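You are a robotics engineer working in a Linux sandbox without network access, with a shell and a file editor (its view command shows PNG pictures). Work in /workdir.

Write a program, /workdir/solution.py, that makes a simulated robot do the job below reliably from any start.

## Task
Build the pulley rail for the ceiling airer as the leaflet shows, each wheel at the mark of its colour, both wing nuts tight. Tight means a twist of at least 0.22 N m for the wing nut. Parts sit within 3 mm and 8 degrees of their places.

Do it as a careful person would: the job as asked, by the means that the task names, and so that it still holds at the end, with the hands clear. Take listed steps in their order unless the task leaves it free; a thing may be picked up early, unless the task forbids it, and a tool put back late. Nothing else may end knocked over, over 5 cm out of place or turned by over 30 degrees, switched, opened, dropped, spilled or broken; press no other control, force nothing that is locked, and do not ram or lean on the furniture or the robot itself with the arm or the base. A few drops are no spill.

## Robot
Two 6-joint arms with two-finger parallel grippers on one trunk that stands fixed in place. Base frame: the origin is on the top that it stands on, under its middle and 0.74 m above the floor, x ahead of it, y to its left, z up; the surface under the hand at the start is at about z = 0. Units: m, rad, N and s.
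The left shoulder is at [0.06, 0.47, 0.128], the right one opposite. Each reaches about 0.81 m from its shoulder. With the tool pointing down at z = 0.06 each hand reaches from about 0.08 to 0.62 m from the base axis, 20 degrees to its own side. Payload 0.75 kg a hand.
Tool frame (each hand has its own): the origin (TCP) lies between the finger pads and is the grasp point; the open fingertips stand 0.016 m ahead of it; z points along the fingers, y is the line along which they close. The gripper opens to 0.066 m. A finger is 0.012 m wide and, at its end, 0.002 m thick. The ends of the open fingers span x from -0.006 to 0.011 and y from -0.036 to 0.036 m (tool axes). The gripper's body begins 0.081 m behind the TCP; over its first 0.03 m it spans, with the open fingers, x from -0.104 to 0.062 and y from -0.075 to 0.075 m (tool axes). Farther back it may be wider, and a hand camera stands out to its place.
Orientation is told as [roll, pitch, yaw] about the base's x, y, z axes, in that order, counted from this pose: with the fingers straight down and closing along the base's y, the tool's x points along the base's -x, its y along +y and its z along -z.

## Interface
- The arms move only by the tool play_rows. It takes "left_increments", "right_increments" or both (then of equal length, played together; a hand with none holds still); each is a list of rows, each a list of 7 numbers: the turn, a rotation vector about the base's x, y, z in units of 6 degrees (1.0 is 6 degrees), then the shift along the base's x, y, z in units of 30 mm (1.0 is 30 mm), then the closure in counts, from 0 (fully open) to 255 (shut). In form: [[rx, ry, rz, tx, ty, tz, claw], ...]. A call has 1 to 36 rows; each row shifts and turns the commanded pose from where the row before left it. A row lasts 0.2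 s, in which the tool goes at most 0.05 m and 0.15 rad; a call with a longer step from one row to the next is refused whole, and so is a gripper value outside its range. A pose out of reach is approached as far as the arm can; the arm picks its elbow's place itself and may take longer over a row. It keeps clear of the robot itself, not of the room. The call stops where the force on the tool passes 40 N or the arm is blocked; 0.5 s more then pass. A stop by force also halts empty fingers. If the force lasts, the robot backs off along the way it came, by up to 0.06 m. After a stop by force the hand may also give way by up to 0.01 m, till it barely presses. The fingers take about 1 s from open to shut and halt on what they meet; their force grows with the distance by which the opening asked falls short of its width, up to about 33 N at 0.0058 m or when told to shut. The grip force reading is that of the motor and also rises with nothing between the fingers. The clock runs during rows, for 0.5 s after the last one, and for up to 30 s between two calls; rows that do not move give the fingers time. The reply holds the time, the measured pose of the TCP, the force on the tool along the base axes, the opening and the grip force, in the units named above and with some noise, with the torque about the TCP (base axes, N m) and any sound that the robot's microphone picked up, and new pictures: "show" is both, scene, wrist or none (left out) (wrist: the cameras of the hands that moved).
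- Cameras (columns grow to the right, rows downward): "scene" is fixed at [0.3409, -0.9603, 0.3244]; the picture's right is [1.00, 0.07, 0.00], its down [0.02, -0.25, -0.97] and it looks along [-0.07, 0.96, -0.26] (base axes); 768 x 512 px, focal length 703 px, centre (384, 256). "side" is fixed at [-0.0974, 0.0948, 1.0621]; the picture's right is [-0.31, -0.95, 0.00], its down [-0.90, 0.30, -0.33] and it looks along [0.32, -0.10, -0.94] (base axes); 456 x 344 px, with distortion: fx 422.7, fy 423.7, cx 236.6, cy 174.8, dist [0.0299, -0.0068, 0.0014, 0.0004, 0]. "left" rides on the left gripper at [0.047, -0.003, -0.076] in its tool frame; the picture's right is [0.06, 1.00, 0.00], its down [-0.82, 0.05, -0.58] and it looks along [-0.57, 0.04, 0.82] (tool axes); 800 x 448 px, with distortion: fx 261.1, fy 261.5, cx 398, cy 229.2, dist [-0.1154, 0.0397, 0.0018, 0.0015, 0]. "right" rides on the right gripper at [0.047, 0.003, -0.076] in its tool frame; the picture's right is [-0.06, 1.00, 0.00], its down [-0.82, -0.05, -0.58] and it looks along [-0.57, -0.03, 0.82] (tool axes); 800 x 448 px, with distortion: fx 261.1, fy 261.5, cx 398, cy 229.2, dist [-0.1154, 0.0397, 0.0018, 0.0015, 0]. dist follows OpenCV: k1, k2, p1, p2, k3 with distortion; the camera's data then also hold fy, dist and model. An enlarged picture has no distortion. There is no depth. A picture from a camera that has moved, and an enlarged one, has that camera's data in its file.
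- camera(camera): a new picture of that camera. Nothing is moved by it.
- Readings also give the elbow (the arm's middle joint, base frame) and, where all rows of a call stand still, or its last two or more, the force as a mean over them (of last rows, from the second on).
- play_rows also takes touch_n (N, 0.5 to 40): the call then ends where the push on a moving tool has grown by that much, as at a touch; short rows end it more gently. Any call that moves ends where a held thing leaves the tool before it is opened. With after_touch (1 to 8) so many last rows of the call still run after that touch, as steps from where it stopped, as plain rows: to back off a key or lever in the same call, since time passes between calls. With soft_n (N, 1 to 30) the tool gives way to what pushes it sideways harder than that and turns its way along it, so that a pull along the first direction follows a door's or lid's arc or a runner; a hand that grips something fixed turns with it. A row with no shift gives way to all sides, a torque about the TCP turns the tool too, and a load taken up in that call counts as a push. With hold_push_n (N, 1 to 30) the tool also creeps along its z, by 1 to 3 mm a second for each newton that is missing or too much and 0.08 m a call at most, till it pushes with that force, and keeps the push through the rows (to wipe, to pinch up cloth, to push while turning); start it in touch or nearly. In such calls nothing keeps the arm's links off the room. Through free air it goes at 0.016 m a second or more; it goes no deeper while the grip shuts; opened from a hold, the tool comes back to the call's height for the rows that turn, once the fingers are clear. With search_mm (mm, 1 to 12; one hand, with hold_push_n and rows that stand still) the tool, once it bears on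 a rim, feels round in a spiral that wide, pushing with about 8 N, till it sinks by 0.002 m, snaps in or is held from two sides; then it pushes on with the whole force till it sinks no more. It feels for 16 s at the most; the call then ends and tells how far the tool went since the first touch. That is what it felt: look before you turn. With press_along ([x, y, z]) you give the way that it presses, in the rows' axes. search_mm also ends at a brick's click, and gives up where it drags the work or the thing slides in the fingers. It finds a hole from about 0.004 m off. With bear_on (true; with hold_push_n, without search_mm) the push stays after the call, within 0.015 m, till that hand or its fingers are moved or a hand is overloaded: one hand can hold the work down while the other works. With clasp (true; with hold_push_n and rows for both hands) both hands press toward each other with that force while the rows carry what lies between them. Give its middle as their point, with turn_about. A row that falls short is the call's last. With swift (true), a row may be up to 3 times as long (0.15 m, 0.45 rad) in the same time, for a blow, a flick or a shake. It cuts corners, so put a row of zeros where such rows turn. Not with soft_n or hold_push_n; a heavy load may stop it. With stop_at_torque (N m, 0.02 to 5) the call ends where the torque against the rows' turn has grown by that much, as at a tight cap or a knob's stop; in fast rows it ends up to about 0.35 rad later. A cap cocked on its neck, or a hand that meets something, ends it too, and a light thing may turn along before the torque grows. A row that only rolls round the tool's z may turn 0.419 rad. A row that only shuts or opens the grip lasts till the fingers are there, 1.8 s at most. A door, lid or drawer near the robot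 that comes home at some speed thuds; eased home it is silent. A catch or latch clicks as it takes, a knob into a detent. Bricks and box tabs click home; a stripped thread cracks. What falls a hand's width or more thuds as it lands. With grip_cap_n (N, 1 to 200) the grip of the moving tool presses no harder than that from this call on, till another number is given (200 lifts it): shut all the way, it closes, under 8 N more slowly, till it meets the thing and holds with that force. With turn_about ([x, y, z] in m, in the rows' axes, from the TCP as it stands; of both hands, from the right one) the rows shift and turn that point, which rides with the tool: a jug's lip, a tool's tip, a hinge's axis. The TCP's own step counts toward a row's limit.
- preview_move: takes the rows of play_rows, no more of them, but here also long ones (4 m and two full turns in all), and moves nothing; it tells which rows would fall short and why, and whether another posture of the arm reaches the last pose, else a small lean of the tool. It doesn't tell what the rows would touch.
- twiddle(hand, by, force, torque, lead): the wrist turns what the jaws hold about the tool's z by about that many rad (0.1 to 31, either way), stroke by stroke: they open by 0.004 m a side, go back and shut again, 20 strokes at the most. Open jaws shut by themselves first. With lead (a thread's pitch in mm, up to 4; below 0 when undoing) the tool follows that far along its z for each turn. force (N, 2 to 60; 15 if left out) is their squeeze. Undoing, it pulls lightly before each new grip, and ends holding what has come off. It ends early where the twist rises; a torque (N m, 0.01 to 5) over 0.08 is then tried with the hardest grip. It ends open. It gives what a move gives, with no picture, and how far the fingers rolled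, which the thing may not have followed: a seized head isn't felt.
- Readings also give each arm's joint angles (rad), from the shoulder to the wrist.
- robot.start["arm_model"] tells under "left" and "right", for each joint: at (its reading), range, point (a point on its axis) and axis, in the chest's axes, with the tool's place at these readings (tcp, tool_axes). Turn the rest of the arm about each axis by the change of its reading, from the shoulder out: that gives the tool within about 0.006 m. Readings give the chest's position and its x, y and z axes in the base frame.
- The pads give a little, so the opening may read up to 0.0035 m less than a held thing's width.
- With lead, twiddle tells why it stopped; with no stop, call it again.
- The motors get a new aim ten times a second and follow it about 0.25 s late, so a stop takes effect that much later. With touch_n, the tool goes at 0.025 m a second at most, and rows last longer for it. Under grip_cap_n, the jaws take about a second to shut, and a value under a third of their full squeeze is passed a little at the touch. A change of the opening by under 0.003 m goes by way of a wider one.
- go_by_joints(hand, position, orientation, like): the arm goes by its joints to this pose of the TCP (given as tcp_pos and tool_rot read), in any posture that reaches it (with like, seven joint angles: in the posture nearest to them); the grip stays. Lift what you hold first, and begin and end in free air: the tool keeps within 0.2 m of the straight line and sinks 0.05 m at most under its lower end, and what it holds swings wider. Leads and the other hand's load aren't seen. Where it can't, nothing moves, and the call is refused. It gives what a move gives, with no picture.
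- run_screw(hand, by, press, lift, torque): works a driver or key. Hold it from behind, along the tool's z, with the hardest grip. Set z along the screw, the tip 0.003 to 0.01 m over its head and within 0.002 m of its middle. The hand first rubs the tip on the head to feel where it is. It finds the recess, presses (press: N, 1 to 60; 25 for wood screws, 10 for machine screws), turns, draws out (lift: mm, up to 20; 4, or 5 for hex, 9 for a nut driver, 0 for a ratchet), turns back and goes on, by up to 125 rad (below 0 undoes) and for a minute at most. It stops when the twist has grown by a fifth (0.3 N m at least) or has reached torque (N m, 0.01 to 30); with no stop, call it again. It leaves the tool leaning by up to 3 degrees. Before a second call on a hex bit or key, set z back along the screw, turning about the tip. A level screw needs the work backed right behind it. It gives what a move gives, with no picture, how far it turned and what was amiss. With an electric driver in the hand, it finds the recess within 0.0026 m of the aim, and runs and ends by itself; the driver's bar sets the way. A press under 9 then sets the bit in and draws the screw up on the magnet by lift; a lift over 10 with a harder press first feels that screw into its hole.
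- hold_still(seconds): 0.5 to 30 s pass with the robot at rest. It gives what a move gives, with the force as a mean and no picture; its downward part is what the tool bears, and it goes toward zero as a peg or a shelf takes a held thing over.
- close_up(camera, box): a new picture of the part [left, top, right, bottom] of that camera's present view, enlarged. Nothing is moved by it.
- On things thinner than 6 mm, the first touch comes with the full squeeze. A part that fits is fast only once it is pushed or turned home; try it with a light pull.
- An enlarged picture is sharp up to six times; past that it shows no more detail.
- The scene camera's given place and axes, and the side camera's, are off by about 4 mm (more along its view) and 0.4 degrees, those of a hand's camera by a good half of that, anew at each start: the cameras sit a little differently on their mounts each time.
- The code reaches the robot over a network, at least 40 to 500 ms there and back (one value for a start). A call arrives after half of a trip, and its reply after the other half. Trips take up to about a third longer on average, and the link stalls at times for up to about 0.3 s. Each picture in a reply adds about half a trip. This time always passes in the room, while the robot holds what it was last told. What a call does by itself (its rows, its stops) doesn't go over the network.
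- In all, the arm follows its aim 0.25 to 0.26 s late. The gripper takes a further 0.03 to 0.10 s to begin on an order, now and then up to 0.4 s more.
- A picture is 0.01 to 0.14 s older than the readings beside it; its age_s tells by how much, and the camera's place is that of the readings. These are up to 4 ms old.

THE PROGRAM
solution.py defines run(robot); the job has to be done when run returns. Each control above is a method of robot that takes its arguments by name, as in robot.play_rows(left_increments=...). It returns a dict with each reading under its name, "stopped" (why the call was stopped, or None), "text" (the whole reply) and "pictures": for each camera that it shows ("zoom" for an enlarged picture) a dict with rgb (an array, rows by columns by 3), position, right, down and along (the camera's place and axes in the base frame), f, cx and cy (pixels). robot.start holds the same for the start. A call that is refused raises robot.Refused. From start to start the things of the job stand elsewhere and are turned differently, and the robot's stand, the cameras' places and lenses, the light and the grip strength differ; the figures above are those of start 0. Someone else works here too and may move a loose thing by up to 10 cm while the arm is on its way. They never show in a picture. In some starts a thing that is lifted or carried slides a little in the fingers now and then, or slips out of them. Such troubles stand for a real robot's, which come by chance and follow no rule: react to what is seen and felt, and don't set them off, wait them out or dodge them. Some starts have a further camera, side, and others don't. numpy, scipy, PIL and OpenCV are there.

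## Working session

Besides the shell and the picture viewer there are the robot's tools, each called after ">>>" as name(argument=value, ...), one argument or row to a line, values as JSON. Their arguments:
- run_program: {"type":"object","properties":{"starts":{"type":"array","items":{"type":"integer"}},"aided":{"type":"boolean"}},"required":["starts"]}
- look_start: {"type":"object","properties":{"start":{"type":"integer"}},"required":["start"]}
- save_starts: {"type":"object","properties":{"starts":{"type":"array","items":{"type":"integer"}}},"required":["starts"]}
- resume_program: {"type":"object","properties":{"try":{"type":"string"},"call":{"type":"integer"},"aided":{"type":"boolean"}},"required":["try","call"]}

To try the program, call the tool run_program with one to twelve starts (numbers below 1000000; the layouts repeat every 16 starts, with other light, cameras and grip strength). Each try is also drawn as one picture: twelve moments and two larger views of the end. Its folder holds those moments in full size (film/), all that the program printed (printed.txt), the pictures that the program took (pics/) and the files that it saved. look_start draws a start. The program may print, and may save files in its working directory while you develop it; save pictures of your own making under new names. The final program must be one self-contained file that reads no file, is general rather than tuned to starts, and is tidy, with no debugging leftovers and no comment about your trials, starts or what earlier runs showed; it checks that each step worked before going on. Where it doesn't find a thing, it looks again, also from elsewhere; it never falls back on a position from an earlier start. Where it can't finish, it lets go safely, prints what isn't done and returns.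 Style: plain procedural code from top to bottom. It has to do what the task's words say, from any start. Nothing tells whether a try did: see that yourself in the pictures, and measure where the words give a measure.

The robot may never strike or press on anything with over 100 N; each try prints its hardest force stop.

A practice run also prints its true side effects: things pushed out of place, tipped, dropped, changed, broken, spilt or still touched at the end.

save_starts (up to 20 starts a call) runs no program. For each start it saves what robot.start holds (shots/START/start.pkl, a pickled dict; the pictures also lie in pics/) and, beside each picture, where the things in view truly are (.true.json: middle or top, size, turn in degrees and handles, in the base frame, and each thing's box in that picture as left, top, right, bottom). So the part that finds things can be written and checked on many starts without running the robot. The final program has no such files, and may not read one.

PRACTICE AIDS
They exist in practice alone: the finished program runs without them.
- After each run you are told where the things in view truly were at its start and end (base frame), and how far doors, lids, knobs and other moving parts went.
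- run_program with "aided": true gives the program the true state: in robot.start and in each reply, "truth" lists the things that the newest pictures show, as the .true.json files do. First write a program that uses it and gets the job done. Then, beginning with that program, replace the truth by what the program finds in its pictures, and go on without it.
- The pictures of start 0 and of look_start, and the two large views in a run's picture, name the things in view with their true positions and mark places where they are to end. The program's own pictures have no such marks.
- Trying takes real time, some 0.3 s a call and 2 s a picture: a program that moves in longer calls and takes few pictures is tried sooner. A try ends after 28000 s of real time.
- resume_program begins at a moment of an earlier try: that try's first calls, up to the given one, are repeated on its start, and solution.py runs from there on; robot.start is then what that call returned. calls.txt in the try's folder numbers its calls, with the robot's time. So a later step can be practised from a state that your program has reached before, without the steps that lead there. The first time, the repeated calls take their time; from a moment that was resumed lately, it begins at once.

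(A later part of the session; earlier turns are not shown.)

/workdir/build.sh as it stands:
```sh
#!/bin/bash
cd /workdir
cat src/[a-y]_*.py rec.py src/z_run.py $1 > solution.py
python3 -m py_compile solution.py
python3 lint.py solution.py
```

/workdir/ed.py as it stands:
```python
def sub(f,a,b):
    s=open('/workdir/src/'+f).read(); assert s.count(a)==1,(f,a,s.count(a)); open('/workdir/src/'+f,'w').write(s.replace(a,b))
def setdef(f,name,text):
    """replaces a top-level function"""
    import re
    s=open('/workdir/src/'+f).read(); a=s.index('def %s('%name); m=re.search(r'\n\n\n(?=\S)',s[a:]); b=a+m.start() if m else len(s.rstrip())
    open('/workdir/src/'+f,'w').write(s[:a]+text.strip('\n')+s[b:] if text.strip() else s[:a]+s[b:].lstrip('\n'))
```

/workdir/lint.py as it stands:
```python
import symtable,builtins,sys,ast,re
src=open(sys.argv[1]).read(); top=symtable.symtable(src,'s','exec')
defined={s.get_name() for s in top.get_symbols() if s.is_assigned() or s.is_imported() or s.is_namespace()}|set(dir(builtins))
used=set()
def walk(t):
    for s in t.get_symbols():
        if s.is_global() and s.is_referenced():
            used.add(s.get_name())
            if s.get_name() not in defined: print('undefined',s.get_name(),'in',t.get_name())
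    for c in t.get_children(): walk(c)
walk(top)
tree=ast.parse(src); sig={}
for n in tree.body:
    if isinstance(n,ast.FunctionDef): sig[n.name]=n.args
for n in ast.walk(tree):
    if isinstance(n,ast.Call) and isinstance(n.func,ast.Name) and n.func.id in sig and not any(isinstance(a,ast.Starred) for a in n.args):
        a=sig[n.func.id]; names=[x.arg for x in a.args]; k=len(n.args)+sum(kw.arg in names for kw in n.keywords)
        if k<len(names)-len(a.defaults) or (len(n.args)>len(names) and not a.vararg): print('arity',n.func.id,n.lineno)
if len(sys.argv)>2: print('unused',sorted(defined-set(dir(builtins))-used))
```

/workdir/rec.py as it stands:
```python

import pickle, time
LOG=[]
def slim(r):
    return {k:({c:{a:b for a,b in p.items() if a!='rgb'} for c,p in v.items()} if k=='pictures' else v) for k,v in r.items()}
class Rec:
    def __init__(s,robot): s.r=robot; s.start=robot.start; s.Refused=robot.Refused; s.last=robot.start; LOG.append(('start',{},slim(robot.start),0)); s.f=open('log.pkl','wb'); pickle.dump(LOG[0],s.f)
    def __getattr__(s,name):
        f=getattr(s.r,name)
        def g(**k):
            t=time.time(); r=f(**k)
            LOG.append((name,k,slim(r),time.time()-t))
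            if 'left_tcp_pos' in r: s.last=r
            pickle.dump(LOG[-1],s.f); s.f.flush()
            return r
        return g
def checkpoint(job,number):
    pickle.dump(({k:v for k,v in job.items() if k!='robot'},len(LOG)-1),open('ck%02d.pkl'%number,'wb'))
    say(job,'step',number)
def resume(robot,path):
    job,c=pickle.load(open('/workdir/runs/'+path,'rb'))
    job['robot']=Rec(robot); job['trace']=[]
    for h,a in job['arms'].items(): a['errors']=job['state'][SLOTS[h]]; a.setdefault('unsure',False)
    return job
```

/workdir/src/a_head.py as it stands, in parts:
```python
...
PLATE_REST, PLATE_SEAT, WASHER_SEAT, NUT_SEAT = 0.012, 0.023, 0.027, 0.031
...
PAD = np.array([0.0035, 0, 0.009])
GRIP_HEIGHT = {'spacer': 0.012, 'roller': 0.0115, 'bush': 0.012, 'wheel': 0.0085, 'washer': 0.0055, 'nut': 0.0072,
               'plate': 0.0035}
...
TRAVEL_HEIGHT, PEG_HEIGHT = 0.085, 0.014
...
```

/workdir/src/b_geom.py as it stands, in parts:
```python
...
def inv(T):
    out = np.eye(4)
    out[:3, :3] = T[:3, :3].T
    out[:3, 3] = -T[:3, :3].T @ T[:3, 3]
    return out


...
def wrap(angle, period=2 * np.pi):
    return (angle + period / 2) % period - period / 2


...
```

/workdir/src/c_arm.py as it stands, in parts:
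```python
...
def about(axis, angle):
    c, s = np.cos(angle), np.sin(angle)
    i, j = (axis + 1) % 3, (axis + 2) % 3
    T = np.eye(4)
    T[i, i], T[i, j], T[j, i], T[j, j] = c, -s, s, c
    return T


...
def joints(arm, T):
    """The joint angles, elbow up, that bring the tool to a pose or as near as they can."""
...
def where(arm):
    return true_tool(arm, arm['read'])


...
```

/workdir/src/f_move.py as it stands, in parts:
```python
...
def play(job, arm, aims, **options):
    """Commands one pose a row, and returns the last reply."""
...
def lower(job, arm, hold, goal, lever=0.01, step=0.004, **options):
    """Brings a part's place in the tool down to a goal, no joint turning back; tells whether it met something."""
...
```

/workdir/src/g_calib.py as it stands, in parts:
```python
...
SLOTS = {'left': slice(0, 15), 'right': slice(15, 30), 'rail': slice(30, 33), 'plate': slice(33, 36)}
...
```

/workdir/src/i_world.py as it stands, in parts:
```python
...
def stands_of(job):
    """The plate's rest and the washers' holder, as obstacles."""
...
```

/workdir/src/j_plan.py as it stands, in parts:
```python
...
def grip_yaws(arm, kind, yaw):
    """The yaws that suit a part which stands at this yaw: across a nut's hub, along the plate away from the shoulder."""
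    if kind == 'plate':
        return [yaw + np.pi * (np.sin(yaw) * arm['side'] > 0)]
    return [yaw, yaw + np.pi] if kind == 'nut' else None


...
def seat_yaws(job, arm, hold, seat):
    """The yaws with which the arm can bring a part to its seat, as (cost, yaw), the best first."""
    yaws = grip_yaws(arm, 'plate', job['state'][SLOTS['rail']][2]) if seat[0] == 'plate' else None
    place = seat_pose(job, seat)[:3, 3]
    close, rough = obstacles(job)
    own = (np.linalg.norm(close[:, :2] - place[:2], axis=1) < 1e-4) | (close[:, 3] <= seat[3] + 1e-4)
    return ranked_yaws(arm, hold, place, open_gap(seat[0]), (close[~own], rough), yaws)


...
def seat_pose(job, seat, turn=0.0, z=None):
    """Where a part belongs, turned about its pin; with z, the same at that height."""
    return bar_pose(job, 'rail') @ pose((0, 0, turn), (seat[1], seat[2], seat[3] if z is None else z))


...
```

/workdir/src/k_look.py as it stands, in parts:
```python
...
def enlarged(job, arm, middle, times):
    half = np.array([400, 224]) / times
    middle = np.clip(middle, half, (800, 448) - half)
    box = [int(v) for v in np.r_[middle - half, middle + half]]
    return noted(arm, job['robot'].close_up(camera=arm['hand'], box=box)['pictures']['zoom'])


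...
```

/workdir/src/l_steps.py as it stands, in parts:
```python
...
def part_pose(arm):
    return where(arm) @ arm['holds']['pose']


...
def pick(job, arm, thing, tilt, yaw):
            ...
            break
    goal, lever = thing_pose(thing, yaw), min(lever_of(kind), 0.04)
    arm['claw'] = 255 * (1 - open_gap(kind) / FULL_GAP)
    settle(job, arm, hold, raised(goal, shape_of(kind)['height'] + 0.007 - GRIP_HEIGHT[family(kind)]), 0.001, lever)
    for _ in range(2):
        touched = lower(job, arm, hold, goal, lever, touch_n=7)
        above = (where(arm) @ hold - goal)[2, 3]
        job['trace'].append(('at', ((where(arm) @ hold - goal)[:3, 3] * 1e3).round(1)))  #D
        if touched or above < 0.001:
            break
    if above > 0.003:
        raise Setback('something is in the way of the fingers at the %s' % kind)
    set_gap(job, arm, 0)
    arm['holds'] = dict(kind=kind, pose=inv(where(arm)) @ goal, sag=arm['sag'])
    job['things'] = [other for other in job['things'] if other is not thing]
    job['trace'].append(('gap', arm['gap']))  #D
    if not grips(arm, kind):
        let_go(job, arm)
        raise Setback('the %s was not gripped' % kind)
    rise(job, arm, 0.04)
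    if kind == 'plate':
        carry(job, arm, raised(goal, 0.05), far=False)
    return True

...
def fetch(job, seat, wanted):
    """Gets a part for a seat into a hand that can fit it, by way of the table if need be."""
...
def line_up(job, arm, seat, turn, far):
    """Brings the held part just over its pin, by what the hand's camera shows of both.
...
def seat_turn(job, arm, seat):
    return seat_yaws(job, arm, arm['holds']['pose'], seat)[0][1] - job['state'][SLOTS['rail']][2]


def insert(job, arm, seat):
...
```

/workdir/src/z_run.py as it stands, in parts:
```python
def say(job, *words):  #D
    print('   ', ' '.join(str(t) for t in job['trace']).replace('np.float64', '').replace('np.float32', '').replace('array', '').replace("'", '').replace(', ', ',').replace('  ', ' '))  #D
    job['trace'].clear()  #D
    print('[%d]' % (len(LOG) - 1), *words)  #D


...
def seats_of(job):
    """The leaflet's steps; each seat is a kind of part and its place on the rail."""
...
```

View /workdir/tmp/m.png

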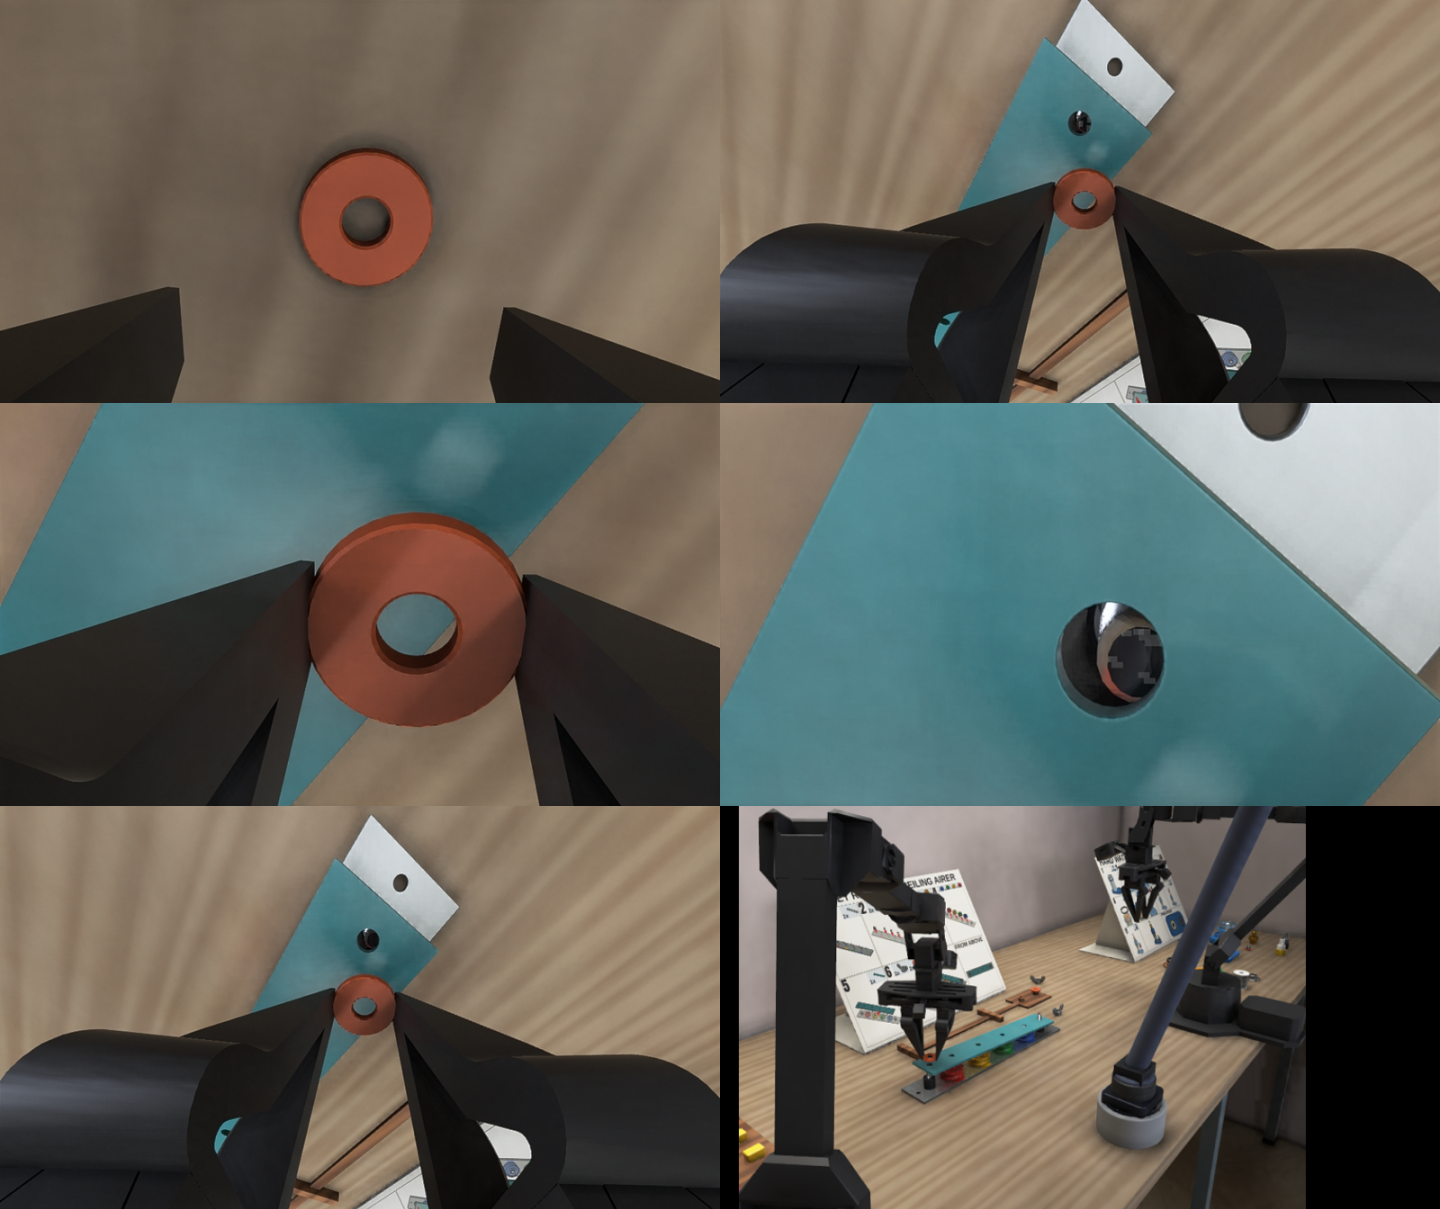

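```bash
cd /workdir && python3 - <<'E'
from ed import *
sub('l_steps.py',"""    arm['holds'] = dict(kind=kind, pose=inv(where(arm)) @ goal, sag=arm['sag'])
""","""    arm['holds'] = dict(kind=kind, pose=inv(where(arm)) @ goal, sag=arm['sag'])
    arm['holds']['pose'][1, 3] = 0
""")
sub('l_steps.py',"if touched or above < 0.001:","if touched or above < 0.0013:")
sub('a_head.py',"'washer': 0.0055","'washer': 0.0058")
sub('j_plan.py',"""    yaws = grip_yaws(arm, 'plate', job['state'][SLOTS['rail']][2]) if seat[0] == 'plate' else None
""","""    along = job['state'][SLOTS['rail']][2]
    yaws = grip_yaws(arm, 'plate', along) if seat[0] == 'plate' else None
    if seat[0] in ('washer', 'nut'):
        yaws = wrap(along + np.pi / 2, np.pi) + np.radians([-30, -15, 0, 15, 30])
""")
E
cat > x4.py <<'E'
def roll(job, arm, angle, step, **options):
    n = int(np.ceil(abs(angle)/step))
    aims = [arm['aim'] @ about(2, angle*k/n) for k in range(1, n+1)]
    return play(job, arm, aims + aims[-1:], **options)
def run(robot):
    job=resume(robot,'014_start4/ck13.pkl')
    for t in job['things']: t['z']=PEG_HEIGHT*(t['kind']=='washer')
    x,y,yaw=job['state'][33:36]; job['things'].append(dict(kind='plate',score=1.0,place=np.array([x,y]),yaw=yaw,z=PLATE_REST)); job['stands']=stands_of(job)
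    seats=seats_of(job); job['robot'].hold_still(seconds=1)
    try:
        for number,seat in list(enumerate(seats))[13:]:
            checkpoint(job,number)
            arm=fetch(job,seat,sum(o[0]==seat[0] for o in seats[number:]))
            if seat[0]=='nut': break
            insert(job,arm,seat)
        checkpoint(job,20)
        turn=seat_turn(job,arm,seat); h=arm['hand']
        print(line_up(job,arm,seat,turn,True)); checkpoint(job,21)
        def show(tag,r=None):
            r=job['robot'].last; print(tag,((part_pose(arm) if arm['holds'] else where(arm)@hold)[:3,3]-seat_pose(job,seat)[:3,3]).round(4)*1e3,r[h+'_contact_force'],r[h+'_torque'],'q5 %.2f %.3f'%(joints(arm,arm['read'])[5],(joints(arm,arm['aim'])-joints(arm,arm['read']))[5]),r[h+'_finger_gap'],r['stopped'],r.get('sound',''))
        hold=arm['holds']['pose']
        for z in (0.0375,0.035):
            lower(job,arm,hold,seat_pose(job,seat,turn,z),step=0.0015); show('low')
        enlarged(job,arm,(398,170),4)
        roll(job,arm,-2.0-joints(arm,arm['aim'])[5],0.3); show('back')
        for k in range(6):
            roll(job,arm,0.8,0.2); show('fwd')
        enlarged(job,arm,(398,170),4); checkpoint(job,22)
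    except Setback as e: say(job,'Not done',e)
E
./build.sh x4.py
```

```text
(no output)
```

>>> resume_program(
  try="014_start4",
  call=376,
)

```text
start 4: the program ran to its end; ended at 977 s after 161 calls; force stops 0; side effects: airer nut0 is still touched; picture: runs/022_start4/film.png
truly, at the start (base frame, m): steel pulley rail middle [0.309, -0.031, 0.02], turned -93.0 degrees; white guide roller middle [0.157, -0.335, 0.009], turned 56.0 degrees; white guide roller middle [0.061, -0.274, 0.009], turned 166.0 degrees; white guide roller middle [0.219, -0.249, 0.009], turned -132.0 degrees; brass bush middle [0.202, -0.093, 0.009], turned -98.0 degrees; red pulley wheel middle [0.223, 0.189, 0.007], turned -71.0 degrees; brass bush middle [0.206, 0.014, 0.009], turned -152.0 degrees; yellow pulley wheel middle [0.205, 0.076, 0.007], turned 169.0 degrees; brass bush middle [0.415, 0.16, 0.009], turned -143.0 degrees; green pulley wheel middle [0.316, 0.241, 0.007], turned -81.0 degrees; brass bush middle [0.196, 0.269, 0.009], turned 178.0 degrees; blue pulley wheel middle [0.098, 0.13, 0.007], turned 71.0 degrees; teal cover plate middle [0.43, -0.05, 0.014], turned -90.0 degrees; black spacer middle [0.146, -0.056, 0.009], turned 167.0 degrees; orange fibre washer middle [0.43, -0.268, 0.016], turned -90.0 degrees; black spacer middle [0.357, -0.44, 0.009], turned -56.0 degrees
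truly, at the end (base frame, m): steel pulley rail middle [0.388, -0.011, 0.02], turned -55.0 degrees; white guide roller middle [0.441, -0.051, 0.014], turned 92.0 degrees; white guide roller middle [0.404, 0.001, 0.014], turned -174.0 degrees; white guide roller middle [0.368, 0.053, 0.014], turned -96.0 degrees; brass bush middle [0.442, -0.09, 0.014], turned -74.0 degrees; red pulley wheel middle [0.331, 0.067, 0.014], turned -34.0 degrees; brass bush middle [0.405, -0.038, 0.014], turned -117.0 degrees; yellow pulley wheel middle [0.368, 0.014, 0.014], turned -154.0 degrees; brass bush middle [0.368, 0.014, 0.014], turned -136.0 degrees; green pulley wheel middle [0.405, -0.038, 0.014], turned -80.0 degrees; brass bush middle [0.331, 0.067, 0.014], turned -145.0 degrees; blue pulley wheel middle [0.442, -0.09, 0.014], turned 76.0 degrees; teal cover plate middle [0.387, -0.012, 0.025], turned -55.0 degrees; black spacer middle [0.303, 0.108, 0.014], turned -123.0 degrees; orange fibre washer middle [0.303, 0.107, 0.029], turned 20.0 degrees; black spacer middle [0.47, -0.13, 0.014], turned 22.0 degrees
(gap,0.0224) (turn,60) (rail,((0.95),0)) (held,(0.83),([-0.3,-0.1,-0. , 1.1, 0.5, 0.3])) (stud,(0.52),([-0.1,-0.5])) 1.5/7/0.1 0.6/4/0.2 (z,([ 0.7,-0.1, 8.8]),([-0.1, 0.1,-0. ])) (Z,([ 0.6,-0.2, 0. ]),([-0.5,-0.3, 0.1])) (rail,((0.97),0)) (see,(0.81),([-0.2,-0.1,-0.3]),([0.,0.]))
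[73] step 15
    
[75] washer [ 0.433 -0.321] right 0 45 0.02 
    (see,(0.89),([-7. , 0. , 0.2]),([-0.1, 0. ])) (see,(0.9),([-0.2, 0. , 0.3]),([-0.2,-0.1])) 0.4/6/0.2 0.2/3/0.2 (at,([0.6,0.4,1. ])) (gap,0.0224) (turn,120) (rail,((0.93),0)) (held,(0.83),([-0. ,-0.5,-0. , 0.1,-0.2, 0.5])) (stud,(0.62),([-0.7,-0.5])) 1.0/7/0.1 0.1/4/0.3 (Z,([ 0.2,-1. ,12.4]),([-0.3, 0.2, 0.3])) (Z,([ 0.6,-0.6,12.2]),([-0.1,-0.1, 0.3])) (rail,((0.93),0)) (held,(0.81),([-0.1, 0.7,-0. ,-0. , 0. , 0.1])) (stud,(0.64),([-1. ,-0.7])) 0.7/7/0.5 0.4/4/0.4 (z,([0.6,0.1,7.5]),([0.3,0.3,0. ])) (Z,([ 0.3,-0.7,-0.4]),([0.2,0.2,0.1])) (rail,((0.94),0)) (see,(0.84),([-0.3,-0.8,-0.1]),([ 0.1,-0. ]))
[108] step 16
    
[109] nut [ 0.32  -0.268] right 0 0 1.03 over
    (see,(0.78),([0.7,0.1,1.6]),([-0.2,-0.2])) 
[112] nut [ 0.322 -0.268] right 0 91 1.05 over
    (see,(0.6),([-0.4,-0.5, 1.3]),([0.2,0.2])) (see,(0.76),([ 0.3,-0.5, 1.5]),([-0.9, 0.1])) 0.8/6/0.6 0.9/4/0.6 (at,([ 0.3,-1.1, 0.8])) (gap,0.0159) (held,(0.75),([ 0.2,-0.4, 0.3,-1.1,-0.1, 1.2])) 1.3/8/0.4 0.8/4/0.4 (down,(-0.2)) 
[131] nut [ 0.161 -0.005] left 0 270 0.01 
    (see,(0.85),([-0.9, 2.3, 2.6]),([ 0.1,-0.1])) 0.2/7/0.1 0.4/4/0.1 (at,([ 0. , 0.3,-0.5])) (gap,0.0157)
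[138] step 20
True
    (rail,((0.87),1)) (held,(0.76),([-1. , 0.6, 0. , 0.1, 0.3, 2.6])) (stud,(0.58),([ 0.7,-0.6])) 0.8/8/0.1 1.1/3/0.5 0.8/1/0.5 0.7/1/0.5 | 0.5/6/0.1 0.6/3/0.2
[150] step 21
low [-0.4  0.   9.2] [1.0, 0.3, 9.7] [0.02, 0.17, 0.01] q5 -0.47 -0.007 0.0157 None 
low [ 0.  -0.4  8.2] [-1.7, 3.0, 15.5] [0.1, 0.21, -0.01] q5 -0.48 -0.003 0.0157 None 
back [-10.   -8.5   5.8] [-1.7, 0.7, 8.6] [0.24, -0.16, -1.98] q5 -1.93 -0.072 0.0171 None 
fwd [-9.5 -9.6  5.5] [-2.7, -2.0, 5.9] [-0.19, 0.14, 0.12] q5 -1.21 0.014 0.0158 None 
fwd [ -9.4 -10.2   5.4] [-2.6, -4.8, 8.9] [-0.05, 0.17, 0.05] q5 -0.41 0.008 0.0158 None 
fwd [ -9.3 -10.2   5.1] [-3.9, -2.3, 7.6] [-0.05, 0.1, 0.07] q5 0.39 0.011 0.0159 None 
fwd [-9.7 -9.9  4.6] [-2.3, -3.4, 9.5] [0.05, 0.13, 0.11] q5 1.19 0.009 0.0159 None 
fwd [-10.3  -9.2   4.3] [-4.9, -0.8, 8.7] [-0.07, 0.11, 0.09] q5 1.99 0.013 0.0158 None 
fwd [-10.2  -8.1   4. ] [-4.3, 0.0, 7.6] [0.0, -0.03, 0.07] q5 2.80 0.004 0.0158 None 
    
[161] step 22
```

```bash
cd /workdir && ls && wc -l src/*.py rec.py x4.py && cat build.sh && cat src/a_head.py src/z_run.py x4.py
```

```text
__pycache__
ba.py
base.py
build.sh
dev.py
ed.py
exp.py
exp_survey.py
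fit0.py
jl.py
k.py
lay.py
lg.py
lint.py
matplotlib_free.py
mont.py
pics
rec.py
runs
shots
solution.py
src
start0
t1.py
t10.py
t11.py
t12.py
t13.py
t14.py
t15.py
t16.py
t17.py
t18.py
t2.py
t20.py
t21.py
t22.py
t23.py
t24.py
t25.py
t26.py
t27.py
t3.py
t4.py
t5.py
t6.py
t7.py
t8.py
t9.py
tmp
v.py
x1.py
x2.py
x3.py
x4.py
x5.py
   65 src/a_head.py
   73 src/b_geom.py
   78 src/c_arm.py
  152 src/d_fit.py
  113 src/e_shapes.py
  154 src/f_move.py
   92 src/g_calib.py
  114 src/h_see.py
  116 src/i_world.py
  219 src/j_plan.py
  207 src/k_look.py
  149 src/l_steps.py
   50 src/z_run.py
   24 rec.py
   29 x4.py
 1635 total
#!/bin/bash
cd /workdir
cat src/[a-y]_*.py rec.py src/z_run.py $1 > solution.py
python3 -m py_compile solution.py
python3 lint.py solution.py
"""Builds the pulley rail of the ceiling airer."""
import re
from functools import partial
from itertools import permutations

import cv2
import numpy as np
from scipy.optimize import nnls
from scipy.spatial.transform import Rotation

cv2.setNumThreads(1)

# The rail's own frame: x along it, the marks on the -y side, origin on the table amid the axles.
RAIL_TOP, STUD_TOP, AXLE_TOP, PIN_TOP = 0.005, 0.0406, 0.030, 0.0217
STUDS = [(-0.145, 0.0), (0.145, 0.0)]
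AXLES = [(-0.096, 0.0), (-0.032, 0.0), (0.032, 0.0), (0.096, 0.0)]
PINS = [(-0.064, 0.022), (0.0, 0.022), (0.064, 0.022)]
PLATE_THICK, PLATE_HOLE = 0.004, 0.0047
PARTS = {
    'spacer': dict(radius=0.00997, height=0.018, bore=0.0044, chamfer=0.0008),
    'roller': dict(radius=0.00674, height=0.017, bore=0.00275, chamfer=0.0008),
    'bush': dict(radius=0.00696, height=0.0179, bore=0.00426),
    'wheel': dict(radius=0.022, height=0.014, bore=0.0073, chamfer=0.0008),
    'washer': dict(radius=0.012, height=0.004, bore=0.00435, chamfer=0.00055),
    'nut': dict(radius=0.0195, height=0.020, bore=0.00454),
    'plate': dict(radius=0.026, height=0.004, bore=0.0047),
}
HUB_RADIUS, HUB_HEIGHT = 0.0083, 0.0103
WING = np.array([(6.56, 10.3), (11.05, 19.0), (16.75, 20.0), (18.3, 18.45), (19.45, 13.2), (8.8, 0)]) / 1000
FAINT_EDGE = 0.12
UPPER_ARM, ARM_BEND, FOREARM, HAND = 0.30594, 0.1974, 0.300, 0.1998
TURN_UNIT, SHIFT_UNIT, FULL_GAP = np.radians(6), 0.03, 0.066
# For each joint: how far friction lets it trail, and how far before its goal it is stopped for the last approach.
FRICTION = np.array([0.006, 0.012, 0.007, 0.003, 0.005, 0.005])
SHORT_OF = np.array([0.006, 0, 0, 0, 0, 0.012])
# A fingertip in the tool's frame, y counted from its pad: near corner, outer corner, a point up its back,
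# far corner, a point up its far edge.
FINGER = np.array([[8.6, 0, 14.4], [8.6, 1.6, 14.4], [11.04, 7.43, 1.66], [-0.9, -0.25, 13.4], [-16.6, 4.16, -31.8]]) / 1000
PLATE_REST, PLATE_SEAT, WASHER_SEAT, NUT_SEAT = 0.012, 0.023, 0.027, 0.031
COLOURS = ('red', 'yellow', 'green', 'blue')
# How a thing shows from above, as mean and spread: width, length (mm, less what a slanting view adds),
# fill of its box, brightness, redness, yellowness.
LOOKS = {
    'red': ((48, 3), (47, 4), (0.79, 0.06), (-0.3, 0.3), (0.58, 0.25), (-0.09, 0.1)),
    'yellow': ((48, 3), (47, 4), (0.79, 0.06), (-0.05, 0.3), (-0.02, 0.08), (0.58, 0.28)),
    'green': ((48, 3), (47, 4), (0.79, 0.06), (-0.3, 0.3), (-0.62, 0.22), (0.27, 0.18)),
    'blue': ((48, 3), (47, 4), (0.79, 0.06), (-0.15, 0.3), (-0.35, 0.16), (-0.52, 0.2)),
    'bush': ((22, 3), (22, 5), (0.75, 0.07), (-0.5, 0.4), (0.11, 0.1), (0.5, 0.22)),
    'roller': ((13.5, 2.5), (11, 6), (0.77, 0.1), (0.15, 0.3), (-0.09, 0.04), (-0.11, 0.05)),
    'spacer': ((21, 2), (22, 4), (0.8, 0.05), (-0.82, 0.2), (-0.09, 0.04), (-0.13, 0.04)),
    'nut': ((19, 4.5), (32, 7), (0.6, 0.07), (-0.35, 0.2), (-0.08, 0.04), (-0.1, 0.04)),
    'washer': ((24.5, 2.5), (20, 5), (0.72, 0.1), (-0.1, 0.25), (0.41, 0.1), (0.14, 0.08)),
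}
MAP_CORNER, MAP_CELL, MAP_SIZE = np.array([-0.1, -0.8]), 0.005, (180, 300)
PAD = np.array([0.0035, 0, 0.009])
GRIP_HEIGHT = {'spacer': 0.012, 'roller': 0.0115, 'bush': 0.012, 'wheel': 0.0085, 'washer': 0.0058, 'nut': 0.0072,
               'plate': 0.0035}
GRIP_WIDTH = {'spacer': 0.020, 'roller': 0.0135, 'bush': 0.014, 'wheel': 0.044, 'washer': 0.024, 'nut': 0.0166,
              'plate': 0.052}
TILTS = (0, 0.17, 0.33, 0.46, 0.6, 0.75, -0.17, -0.33)
TRAVEL_HEIGHT, PEG_HEIGHT = 0.085, 0.014


class Setback(Exception):
    """A step that did not work."""


def say(job, *words):  #D
    print('   ', ' '.join(str(t) for t in job['trace']).replace('np.float64', '').replace('np.float32', '').replace('array', '').replace("'", '').replace(', ', ',').replace('  ', ' '))  #D
    job['trace'].clear()  #D
    print('[%d]' % (len(LOG) - 1), *words)  #D


def prepare(robot):
    job = dict(robot=robot, arms={hand: make_arm(robot.start, hand) for hand in ('left', 'right')}, found=set(),
               fitted=[], things=[], stands=[], others=np.zeros((0, 4)))
    job['trace'] = []  #D
    start_filter(job)
    for arm in job['arms'].values():
        rebase(job, arm, hand_pose((0.22, 0.42 * arm['side'], 0.22), 0))
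    views = []
    for arm in job['arms'].values():
        views += calibrate(job, arm) + survey(job, arm)
        move(job, arm, [hand_pose((0.22, 0.42 * arm['side'], 0.22), 0)])
        say(job, 'calibrated', np.degrees(arm['errors'][:6]).round(1))  #D
    job['things'] = things_in(job, views)
    job['stands'] = stands_of(job)
    chart(job, views)
    job['marks'] = read_marks(job, views)
    say(job, job['marks'], [(t['kind'], round(float(t['score']), 2)) for t in job['things']])  #D
    return job


def seats_of(job):
    """The leaflet's steps; each seat is a kind of part and its place on the rail."""
    def leftmost_first(kind, places, z):
        return sorted(((kind, x, y, z) for x, y in places), key=lambda seat: -seat_pose(job, seat)[1, 3])
    return (leftmost_first('spacer', STUDS, RAIL_TOP) + leftmost_first('roller', PINS, RAIL_TOP)
            + leftmost_first('bush', AXLES, RAIL_TOP)
            + [(colour, x, y, RAIL_TOP + 0.002) for colour, (x, y) in zip(job['marks'], AXLES)]
            + [('plate', 0.0, 0.0, PLATE_SEAT)]
            + leftmost_first('washer', STUDS, WASHER_SEAT) + leftmost_first('nut', STUDS, NUT_SEAT))


def run(robot):
    robot = Rec(robot)  #D
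    job = prepare(robot)
    seats = seats_of(job)
    try:
        for number, seat in enumerate(seats):
            checkpoint(job, number)  #D
            insert(job, fetch(job, seat, sum(other[0] == seat[0] for other in seats[number:])), seat)
        checkpoint(job, len(seats))  #D
    except Setback as setback:
        say(job, 'Not done:', setback)
def roll(job, arm, angle, step, **options):
    n = int(np.ceil(abs(angle)/step))
    aims = [arm['aim'] @ about(2, angle*k/n) for k in range(1, n+1)]
    return play(job, arm, aims + aims[-1:], **options)
def run(robot):
    job=resume(robot,'014_start4/ck13.pkl')
    for t in job['things']: t['z']=PEG_HEIGHT*(t['kind']=='washer')
    x,y,yaw=job['state'][33:36]; job['things'].append(dict(kind='plate',score=1.0,place=np.array([x,y]),yaw=yaw,z=PLATE_REST)); job['stands']=stands_of(job)
    seats=seats_of(job); job['robot'].hold_still(seconds=1)
    try:
        for number,seat in list(enumerate(seats))[13:]:
            checkpoint(job,number)
            arm=fetch(job,seat,sum(o[0]==seat[0] for o in seats[number:]))
            if seat[0]=='nut': break
            insert(job,arm,seat)
        checkpoint(job,20)
        turn=seat_turn(job,arm,seat); h=arm['hand']
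        print(line_up(job,arm,seat,turn,True)); checkpoint(job,21)
        def show(tag,r=None):
            r=job['robot'].last; print(tag,((part_pose(arm) if arm['holds'] else where(arm)@hold)[:3,3]-seat_pose(job,seat)[:3,3]).round(4)*1e3,r[h+'_contact_force'],r[h+'_torque'],'q5 %.2f %.3f'%(joints(arm,arm['read'])[5],(joints(arm,arm['aim'])-joints(arm,arm['read']))[5]),r[h+'_finger_gap'],r['stopped'],r.get('sound',''))
        hold=arm['holds']['pose']
        for z in (0.0375,0.035):
            lower(job,arm,hold,seat_pose(job,seat,turn,z),step=0.0015); show('low')
        enlarged(job,arm,(398,170),4)
        roll(job,arm,-2.0-joints(arm,arm['aim'])[5],0.3); show('back')
        for k in range(6):
            roll(job,arm,0.8,0.2); show('fwd')
        enlarged(job,arm,(398,170),4); checkpoint(job,22)
    except Setback as e: say(job,'Not done',e)
```

```bash
cd /workdir && cat src/f_move.py src/l_steps.py
```

```text
# ---------------------------------------------------------------- moving
# 'aim' is the commanded pose, 'sag' how far the joints' commands lie from their readings, friction aside.

def take_readings(job, reply):
    for hand, arm in job['arms'].items():
        arm['read'], arm['gap'] = tool_pose(reply, hand), reply[hand + '_finger_gap']


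def aim_after_stop(arm, before, after, why):
    if 'measured' in why:
        return arm['read']
    shift, turn = (after - before)[:3, 3], rotvec(after @ inv(before))
    aim = after.copy()
    if turn @ turn > 1e-6:
        aim[:3, :3] = (pose(turn * (turn @ rotvec(arm['read'] @ inv(after))) / (turn @ turn)) @ after)[:3, :3]
    if shift @ shift > 1e-10:
        aim[:3, 3] += shift * (shift @ (arm['read'] - after)[:3, 3]) / (shift @ shift)
    return aim


def rows_of(chain, claw):
    return [np.r_[rotvec(b @ inv(a)) / TURN_UNIT, (b - a)[:3, 3] / SHIFT_UNIT, claw].tolist()
            for a, b in zip(chain, chain[1:])]


def play(job, arm, aims, **options):
    """Commands one pose a row, and returns the last reply."""
    for first in range(0, len(aims), 36):
        chain = [arm['aim']] + aims[first:first + 36]
        rows = rows_of(chain, arm['claw'])
        reply = job['robot'].play_rows(**{arm['hand'] + '_increments': rows}, **options)
        take_readings(job, reply)
        arm['aim'] = chain[-1]
        if reply['stopped']:
            row = re.search(r'row (\d+)', reply['stopped'])
            k = min(int(row.group(1)), len(rows)) if row else len(rows)
            arm['aim'] = aim_after_stop(arm, chain[k - 1], chain[k], reply['stopped'])
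            arm['unsure'] = True
            break
    if arm['holds'] and not grips(arm, arm['holds']['kind']):
        raise Setback('the %s slipped out of the fingers' % release(arm)['kind'])
    return reply


def grips(arm, kind):
    return abs(arm['gap'] - GRIP_WIDTH[family(kind)] + 0.001) < 0.0035


def release(arm):
    """Notes that the hand is empty again, and returns what it held."""
    held, arm['holds'] = arm['holds'], None
    if held['kind'] == 'plate':
        arm['sag'] = held['sag']
    return held


def between(arm, A, B, step=0.04, least=1):
    """Poses on a straight line from A to B, turning the way that the joints allow."""
    qa, qb = joints(arm, A), joints(arm, B)
    n = max(least, int(np.ceil(np.linalg.norm((B - A)[:3, 3]) / step)))
    while True:
        poses = [forward(arm, qa + (qb - qa) * k / n) for k in range(1, n)] + [B]
        for k, T in enumerate(poses[:-1], 1):
            T[:3, 3] = (A + (B - A) * k / n)[:3, 3]
        if all(np.linalg.norm(rotvec(b @ inv(a))) < 0.14 for a, b in zip([A] + poses, poses)):
            return poses
        n += 1 + n // 8


def aim_for(arm, T, offset=0.0):
    return forward(arm, joints(arm, as_read(arm, T)) + arm['sag'] + offset)


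def route(arm, aims, step=0.04):
    return [T for a, b in zip([arm['aim']] + aims, aims) for T in between(arm, a, b, step)]


def move(job, arm, poses, rest=0, **options):
    aims = route(arm, [aim_for(arm, T) for T in poses])
    return play(job, arm, aims + aims[-1:] * rest, **options)


def raised(T, height):
    return pose(shift=(0, 0, height)) @ T


def arrive(job, arm, poses):
    """Follows poses so that at the last one every joint comes from the side that it keeps while the tool goes down."""
    sides = np.where(joints(arm, raised(poses[-1], -0.02)) > joints(arm, poses[-1]), 1, -1)
    sides[:2] = -sides[3], 1
    wound, end = (aim_for(arm, poses[-1], sides * (k * FRICTION - SHORT_OF)) for k in (-2.5, 1))
    aims = route(arm, [aim_for(arm, T) for T in poses[:-1]] + [wound])
    if play(job, arm, aims + [wound] * 2 + between(arm, wound, end, least=5) + [end])['stopped']:
        raise Setback('the %s arm was stopped on its way' % arm['hand'])
    arm['sides'], arm['sag'] = sides, joints(arm, end) - joints(arm, arm['read']) - sides * FRICTION


def off_goal(T, goal, hold, lever):
    """How far a tool at T leaves a part from its goal; height and lean count little, yaw as at the end of a lever."""
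    return np.r_[(goal - T @ hold)[:3, 3] * (1, 1, 0.2), rotvec(goal @ inv(T @ hold)) * (0.03, 0.03, lever)]


def lower(job, arm, hold, goal, lever=0.01, step=0.004, **options):
    """Brings a part's place in the tool down to a goal, no joint turning back; tells whether it met something."""
    start, change = joints(arm, arm['read']), np.zeros(6)
    for _ in range(3):
        misses = np.stack([off_goal(true_tool(arm, forward(arm, start + arm['sides'] * (change + d))), goal, hold, lever)
                           for d in np.vstack([np.zeros(6), np.eye(6) * 1e-5])], 1)
        J = (misses[:, :1] - misses[:, 1:]) * 1e5
        change = nnls(J, misses[:, 0] + J @ change)[0]
    end = forward(arm, joints(arm, arm['aim']) + arm['sides'] * change)
    aims = between(arm, arm['aim'], end, step, 3)
    return bool(play(job, arm, aims + [end], **options)['stopped'])


def settle(job, arm, hold, goal, tolerance, lever=0.01):
    """Comes down in short steps until a part's place in the tool is right over a goal, and near it."""
    for attempt in range(4):
        if attempt:
            arrive(job, arm, [raised(goal, 0.014) @ inv(hold)])
        for height in (0.007, 0.0035, 0.002, 0.001):
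            if lower(job, arm, hold, raised(goal, height), lever, touch_n=8):
                job['trace'].append('touched')  #D
                rise(job, arm, 0.02)
                break
            miss = off_goal(where(arm), goal, hold, lever)
            size, lean = np.linalg.norm(miss[[0, 1, 5]]), np.linalg.norm(miss[3:5]) / 0.03
            job['trace'].append('%.1f/%.0f/%.1f' % (size * 1e3, -miss[2] * 5e3, np.degrees(lean)))  #D
            if lean > 0.025 or miss[2] > 0.0002:
                break
            if height < 0.005 and size < tolerance * (1 + 0.3 * attempt):
                return True
        job['trace'].append('|')  #D
    return False


def rise(job, arm, height):
    play(job, arm, between(arm, arm['aim'], raised(arm['aim'], height), 0.01))
    if arm['unsure']:
        rebase(job, arm, arm['aim'])


def set_gap(job, arm, gap, **options):
    arm['claw'] = float(np.clip(255 * (1 - gap / FULL_GAP), 0, 255))
    return play(job, arm, [arm['aim']], **options)


def rebase(job, arm, T):
    """Goes to a pose by the joints, so that the commanded pose is known exactly."""
    angles = Rotation.from_matrix(T[:3, :3] @ np.diag([-1.0, 1.0, -1.0])).as_euler('xyz')
    take_readings(job, job['robot'].go_by_joints(hand=arm['hand'], position=T[:3, 3].tolist(),
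                                                 orientation=angles.tolist()))
    arm['aim'], arm['unsure'] = T, False

# ---------------------------------------------------------------- picking and placing

def part_pose(arm):
    return where(arm) @ arm['holds']['pose']


def carry(job, arm, goal, far=True):
    """Brings the held part to a pose."""
    T = goal @ inv(arm['holds']['pose'])
    arrive(job, arm, way_to(job, arm, T) if far else [T])


def let_go(job, arm):
    set_gap(job, arm, open_gap(release(arm)['kind']))
    move(job, arm, [raised(where(arm), 0.02), raised(at_travel_height(where(arm)), 0.01)])
    if arm['unsure']:
        rebase(job, arm, aim_for(arm, where(arm)))


def lever_of(kind):
    return 0.145 if kind == 'plate' else 0.01


def pick(job, arm, thing, tilt, yaw):
    """Looks at a part, grips it and lifts it; False if it stands so that another grip has to be chosen."""
    kind, hold = thing['kind'], hold_of(thing['kind'], tilt)
    arm['claw'] = 255 * (1 - max(open_gap(kind), 0.04) / FULL_GAP)
    for span in (0.016, 0.008):
        before = thing_pose(thing, yaw)
        over = raised(before @ inv(hold), 0.05)
        arrive(job, arm, way_to(job, arm, over) if span > 0.01 else [over])
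        if not update_thing(job, arm, thing, span):
            job['things'] = [other for other in job['things'] if other is not thing]
            raise Setback('the %s is not where it was' % kind)
        turn = wrap(thing['yaw'] - yaw, np.pi) * (kind in ('nut', 'plate'))
        if abs(turn) > 0.3:
            return False
        yaw += turn
        if np.linalg.norm(thing['place'] - before[:2, 3]) < 0.004 and abs(turn) < 0.02:
            break
    goal, lever = thing_pose(thing, yaw), min(lever_of(kind), 0.04)
    arm['claw'] = 255 * (1 - open_gap(kind) / FULL_GAP)
    settle(job, arm, hold, raised(goal, shape_of(kind)['height'] + 0.007 - GRIP_HEIGHT[family(kind)]), 0.001, lever)
    for _ in range(2):
        touched = lower(job, arm, hold, goal, lever, touch_n=7)
        above = (where(arm) @ hold - goal)[2, 3]
        job['trace'].append(('at', ((where(arm) @ hold - goal)[:3, 3] * 1e3).round(1)))  #D
        if touched or above < 0.0013:
            break
    if above > 0.003:
        raise Setback('something is in the way of the fingers at the %s' % kind)
    set_gap(job, arm, 0)
    arm['holds'] = dict(kind=kind, pose=inv(where(arm)) @ goal, sag=arm['sag'])
    arm['holds']['pose'][1, 3] = 0
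    job['things'] = [other for other in job['things'] if other is not thing]
    job['trace'].append(('gap', arm['gap']))  #D
    if not grips(arm, kind):
        let_go(job, arm)
        raise Setback('the %s was not gripped' % kind)
    rise(job, arm, 0.04)
    if kind == 'plate':
        carry(job, arm, raised(goal, 0.05), far=False)
    return True


def put_down(job, arm, place, yaw):
    """Stands the held part on the table."""
    kind, goal = arm['holds']['kind'], pose((0, 0, yaw), place)
    carry(job, arm, raised(goal, 0.04))
    see_held(job, arm)
    settle(job, arm, arm['holds']['pose'], raised(goal, 0.002), 0.003)
    lower(job, arm, arm['holds']['pose'], raised(goal, -0.006), step=0.0015, touch_n=4)
    job['trace'].append(('down', (part_pose(arm)[2, 3] * 1e3).round(1)))  #D
    job['things'].append(dict(kind=kind, score=1.0, place=part_pose(arm)[:2, 3], yaw=yaw, z=place[2]))
    let_go(job, arm)


def fetch(job, seat, wanted):
    """Gets a part for a seat into a hand that can fit it, by way of the table if need be."""
    kind = seat[0]
    for _ in range(6):
        likely = likeliest(job, kind, wanted)
        if not likely:
            raise Setback('no %s was found' % kind)
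        thing = max(likely, key=lambda thing: thing['place'][1] + (thing['score'] == 1))
        arm, tilt, yaw, taker = feasible_plan(job, thing, seat)
        if pick(job, arm, thing, tilt, yaw):
            if taker is None:
                return arm
            put_down(job, arm, *handover_spot(job, arm, taker, kind, arm['holds']['pose']))
    raise Setback('no %s could be fetched' % kind)


def pin_top(seat):
    return PIN_TOP if seat[1:3] in PINS else AXLE_TOP if seat[1:3] in AXLES else STUD_TOP


def line_up(job, arm, seat, turn, far):
    """Brings the held part just over its pin, by what the hand's camera shows of both.

    A part that would hide its pin is first held beside it."""
    over = partial(seat_pose, job, seat, turn, pin_top(seat) + 0.001)
    aside = {'plate': (0, 0.066 * np.sign(over()[0, 1]), 0), 'washer': (0.02, 0, 0), 'nut': (0.03, 0, 0)}.get(seat[0])
    carry(job, arm, raised(over(), 0.023) @ pose(shift=aside or (0, 0, 0)), far)
    if see_rail(job, arm) is None or not see_held(job, arm):
        return False
    if seat[0] in ('washer', 'nut'):
        see_stud(job, arm, seat)
    if aside:
        carry(job, arm, raised(over(), 0.015), far=False)
    return settle(job, arm, arm['holds']['pose'], over(), 0.0006, lever_of(seat[0]))


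def push_on(job, arm, seat, turn):
    """Slides the held part down its pin; tells whether it got to its seat."""
    goal, top = seat_pose(job, seat, turn), pin_top(seat) - seat[3]
    height, stalls = top + 0.004, 0
    while stalls < 2:
        before, entering = height, height > top - 0.003
        touched = lower(job, arm, arm['holds']['pose'], raised(goal, top - 0.006 if entering else -0.005),
                        lever_of(seat[0]), step=0.0015 if entering else 0.003, touch_n=5 + 4 * stalls)
        height = (part_pose(arm) - goal)[2, 3]
        job['trace'].append(('Z' if touched else 'z', ((part_pose(arm) - goal)[:3, 3] * 1e3).round(1), np.degrees(rotvec(part_pose(arm) @ inv(goal))).round(1)))  #D
        if height < (0.003 if seat[0] == 'washer' else 0.0015):
            return True
        stalls += height > before - 0.002 or touched
    return False


def seat_turn(job, arm, seat):
    return seat_yaws(job, arm, arm['holds']['pose'], seat)[0][1] - job['state'][SLOTS['rail']][2]


def insert(job, arm, seat):
    kind, turn = seat[0], seat_turn(job, arm, seat)
    job['trace'].append(('turn', round(np.degrees(wrap(turn)))))  #D
    for attempt in range(5):
        if line_up(job, arm, seat, turn, attempt == 0) and push_on(job, arm, seat, turn):
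            let_go(job, arm)
            job['fitted'].append((family(kind),) + seat[1:])
            if kind == 'plate':
                tie(job, 'plate', 'rail')
            pic = see_rail(job, arm)
            if kind != 'plate':
                see_part(job, arm, kind, seat_pose(job, seat), 0.004, pic)
            return
        rise(job, arm, max(pin_top(seat) - part_pose(arm)[2, 3], 0) + 0.025)
    raise Setback('the %s does not go on its pin' % kind)
```

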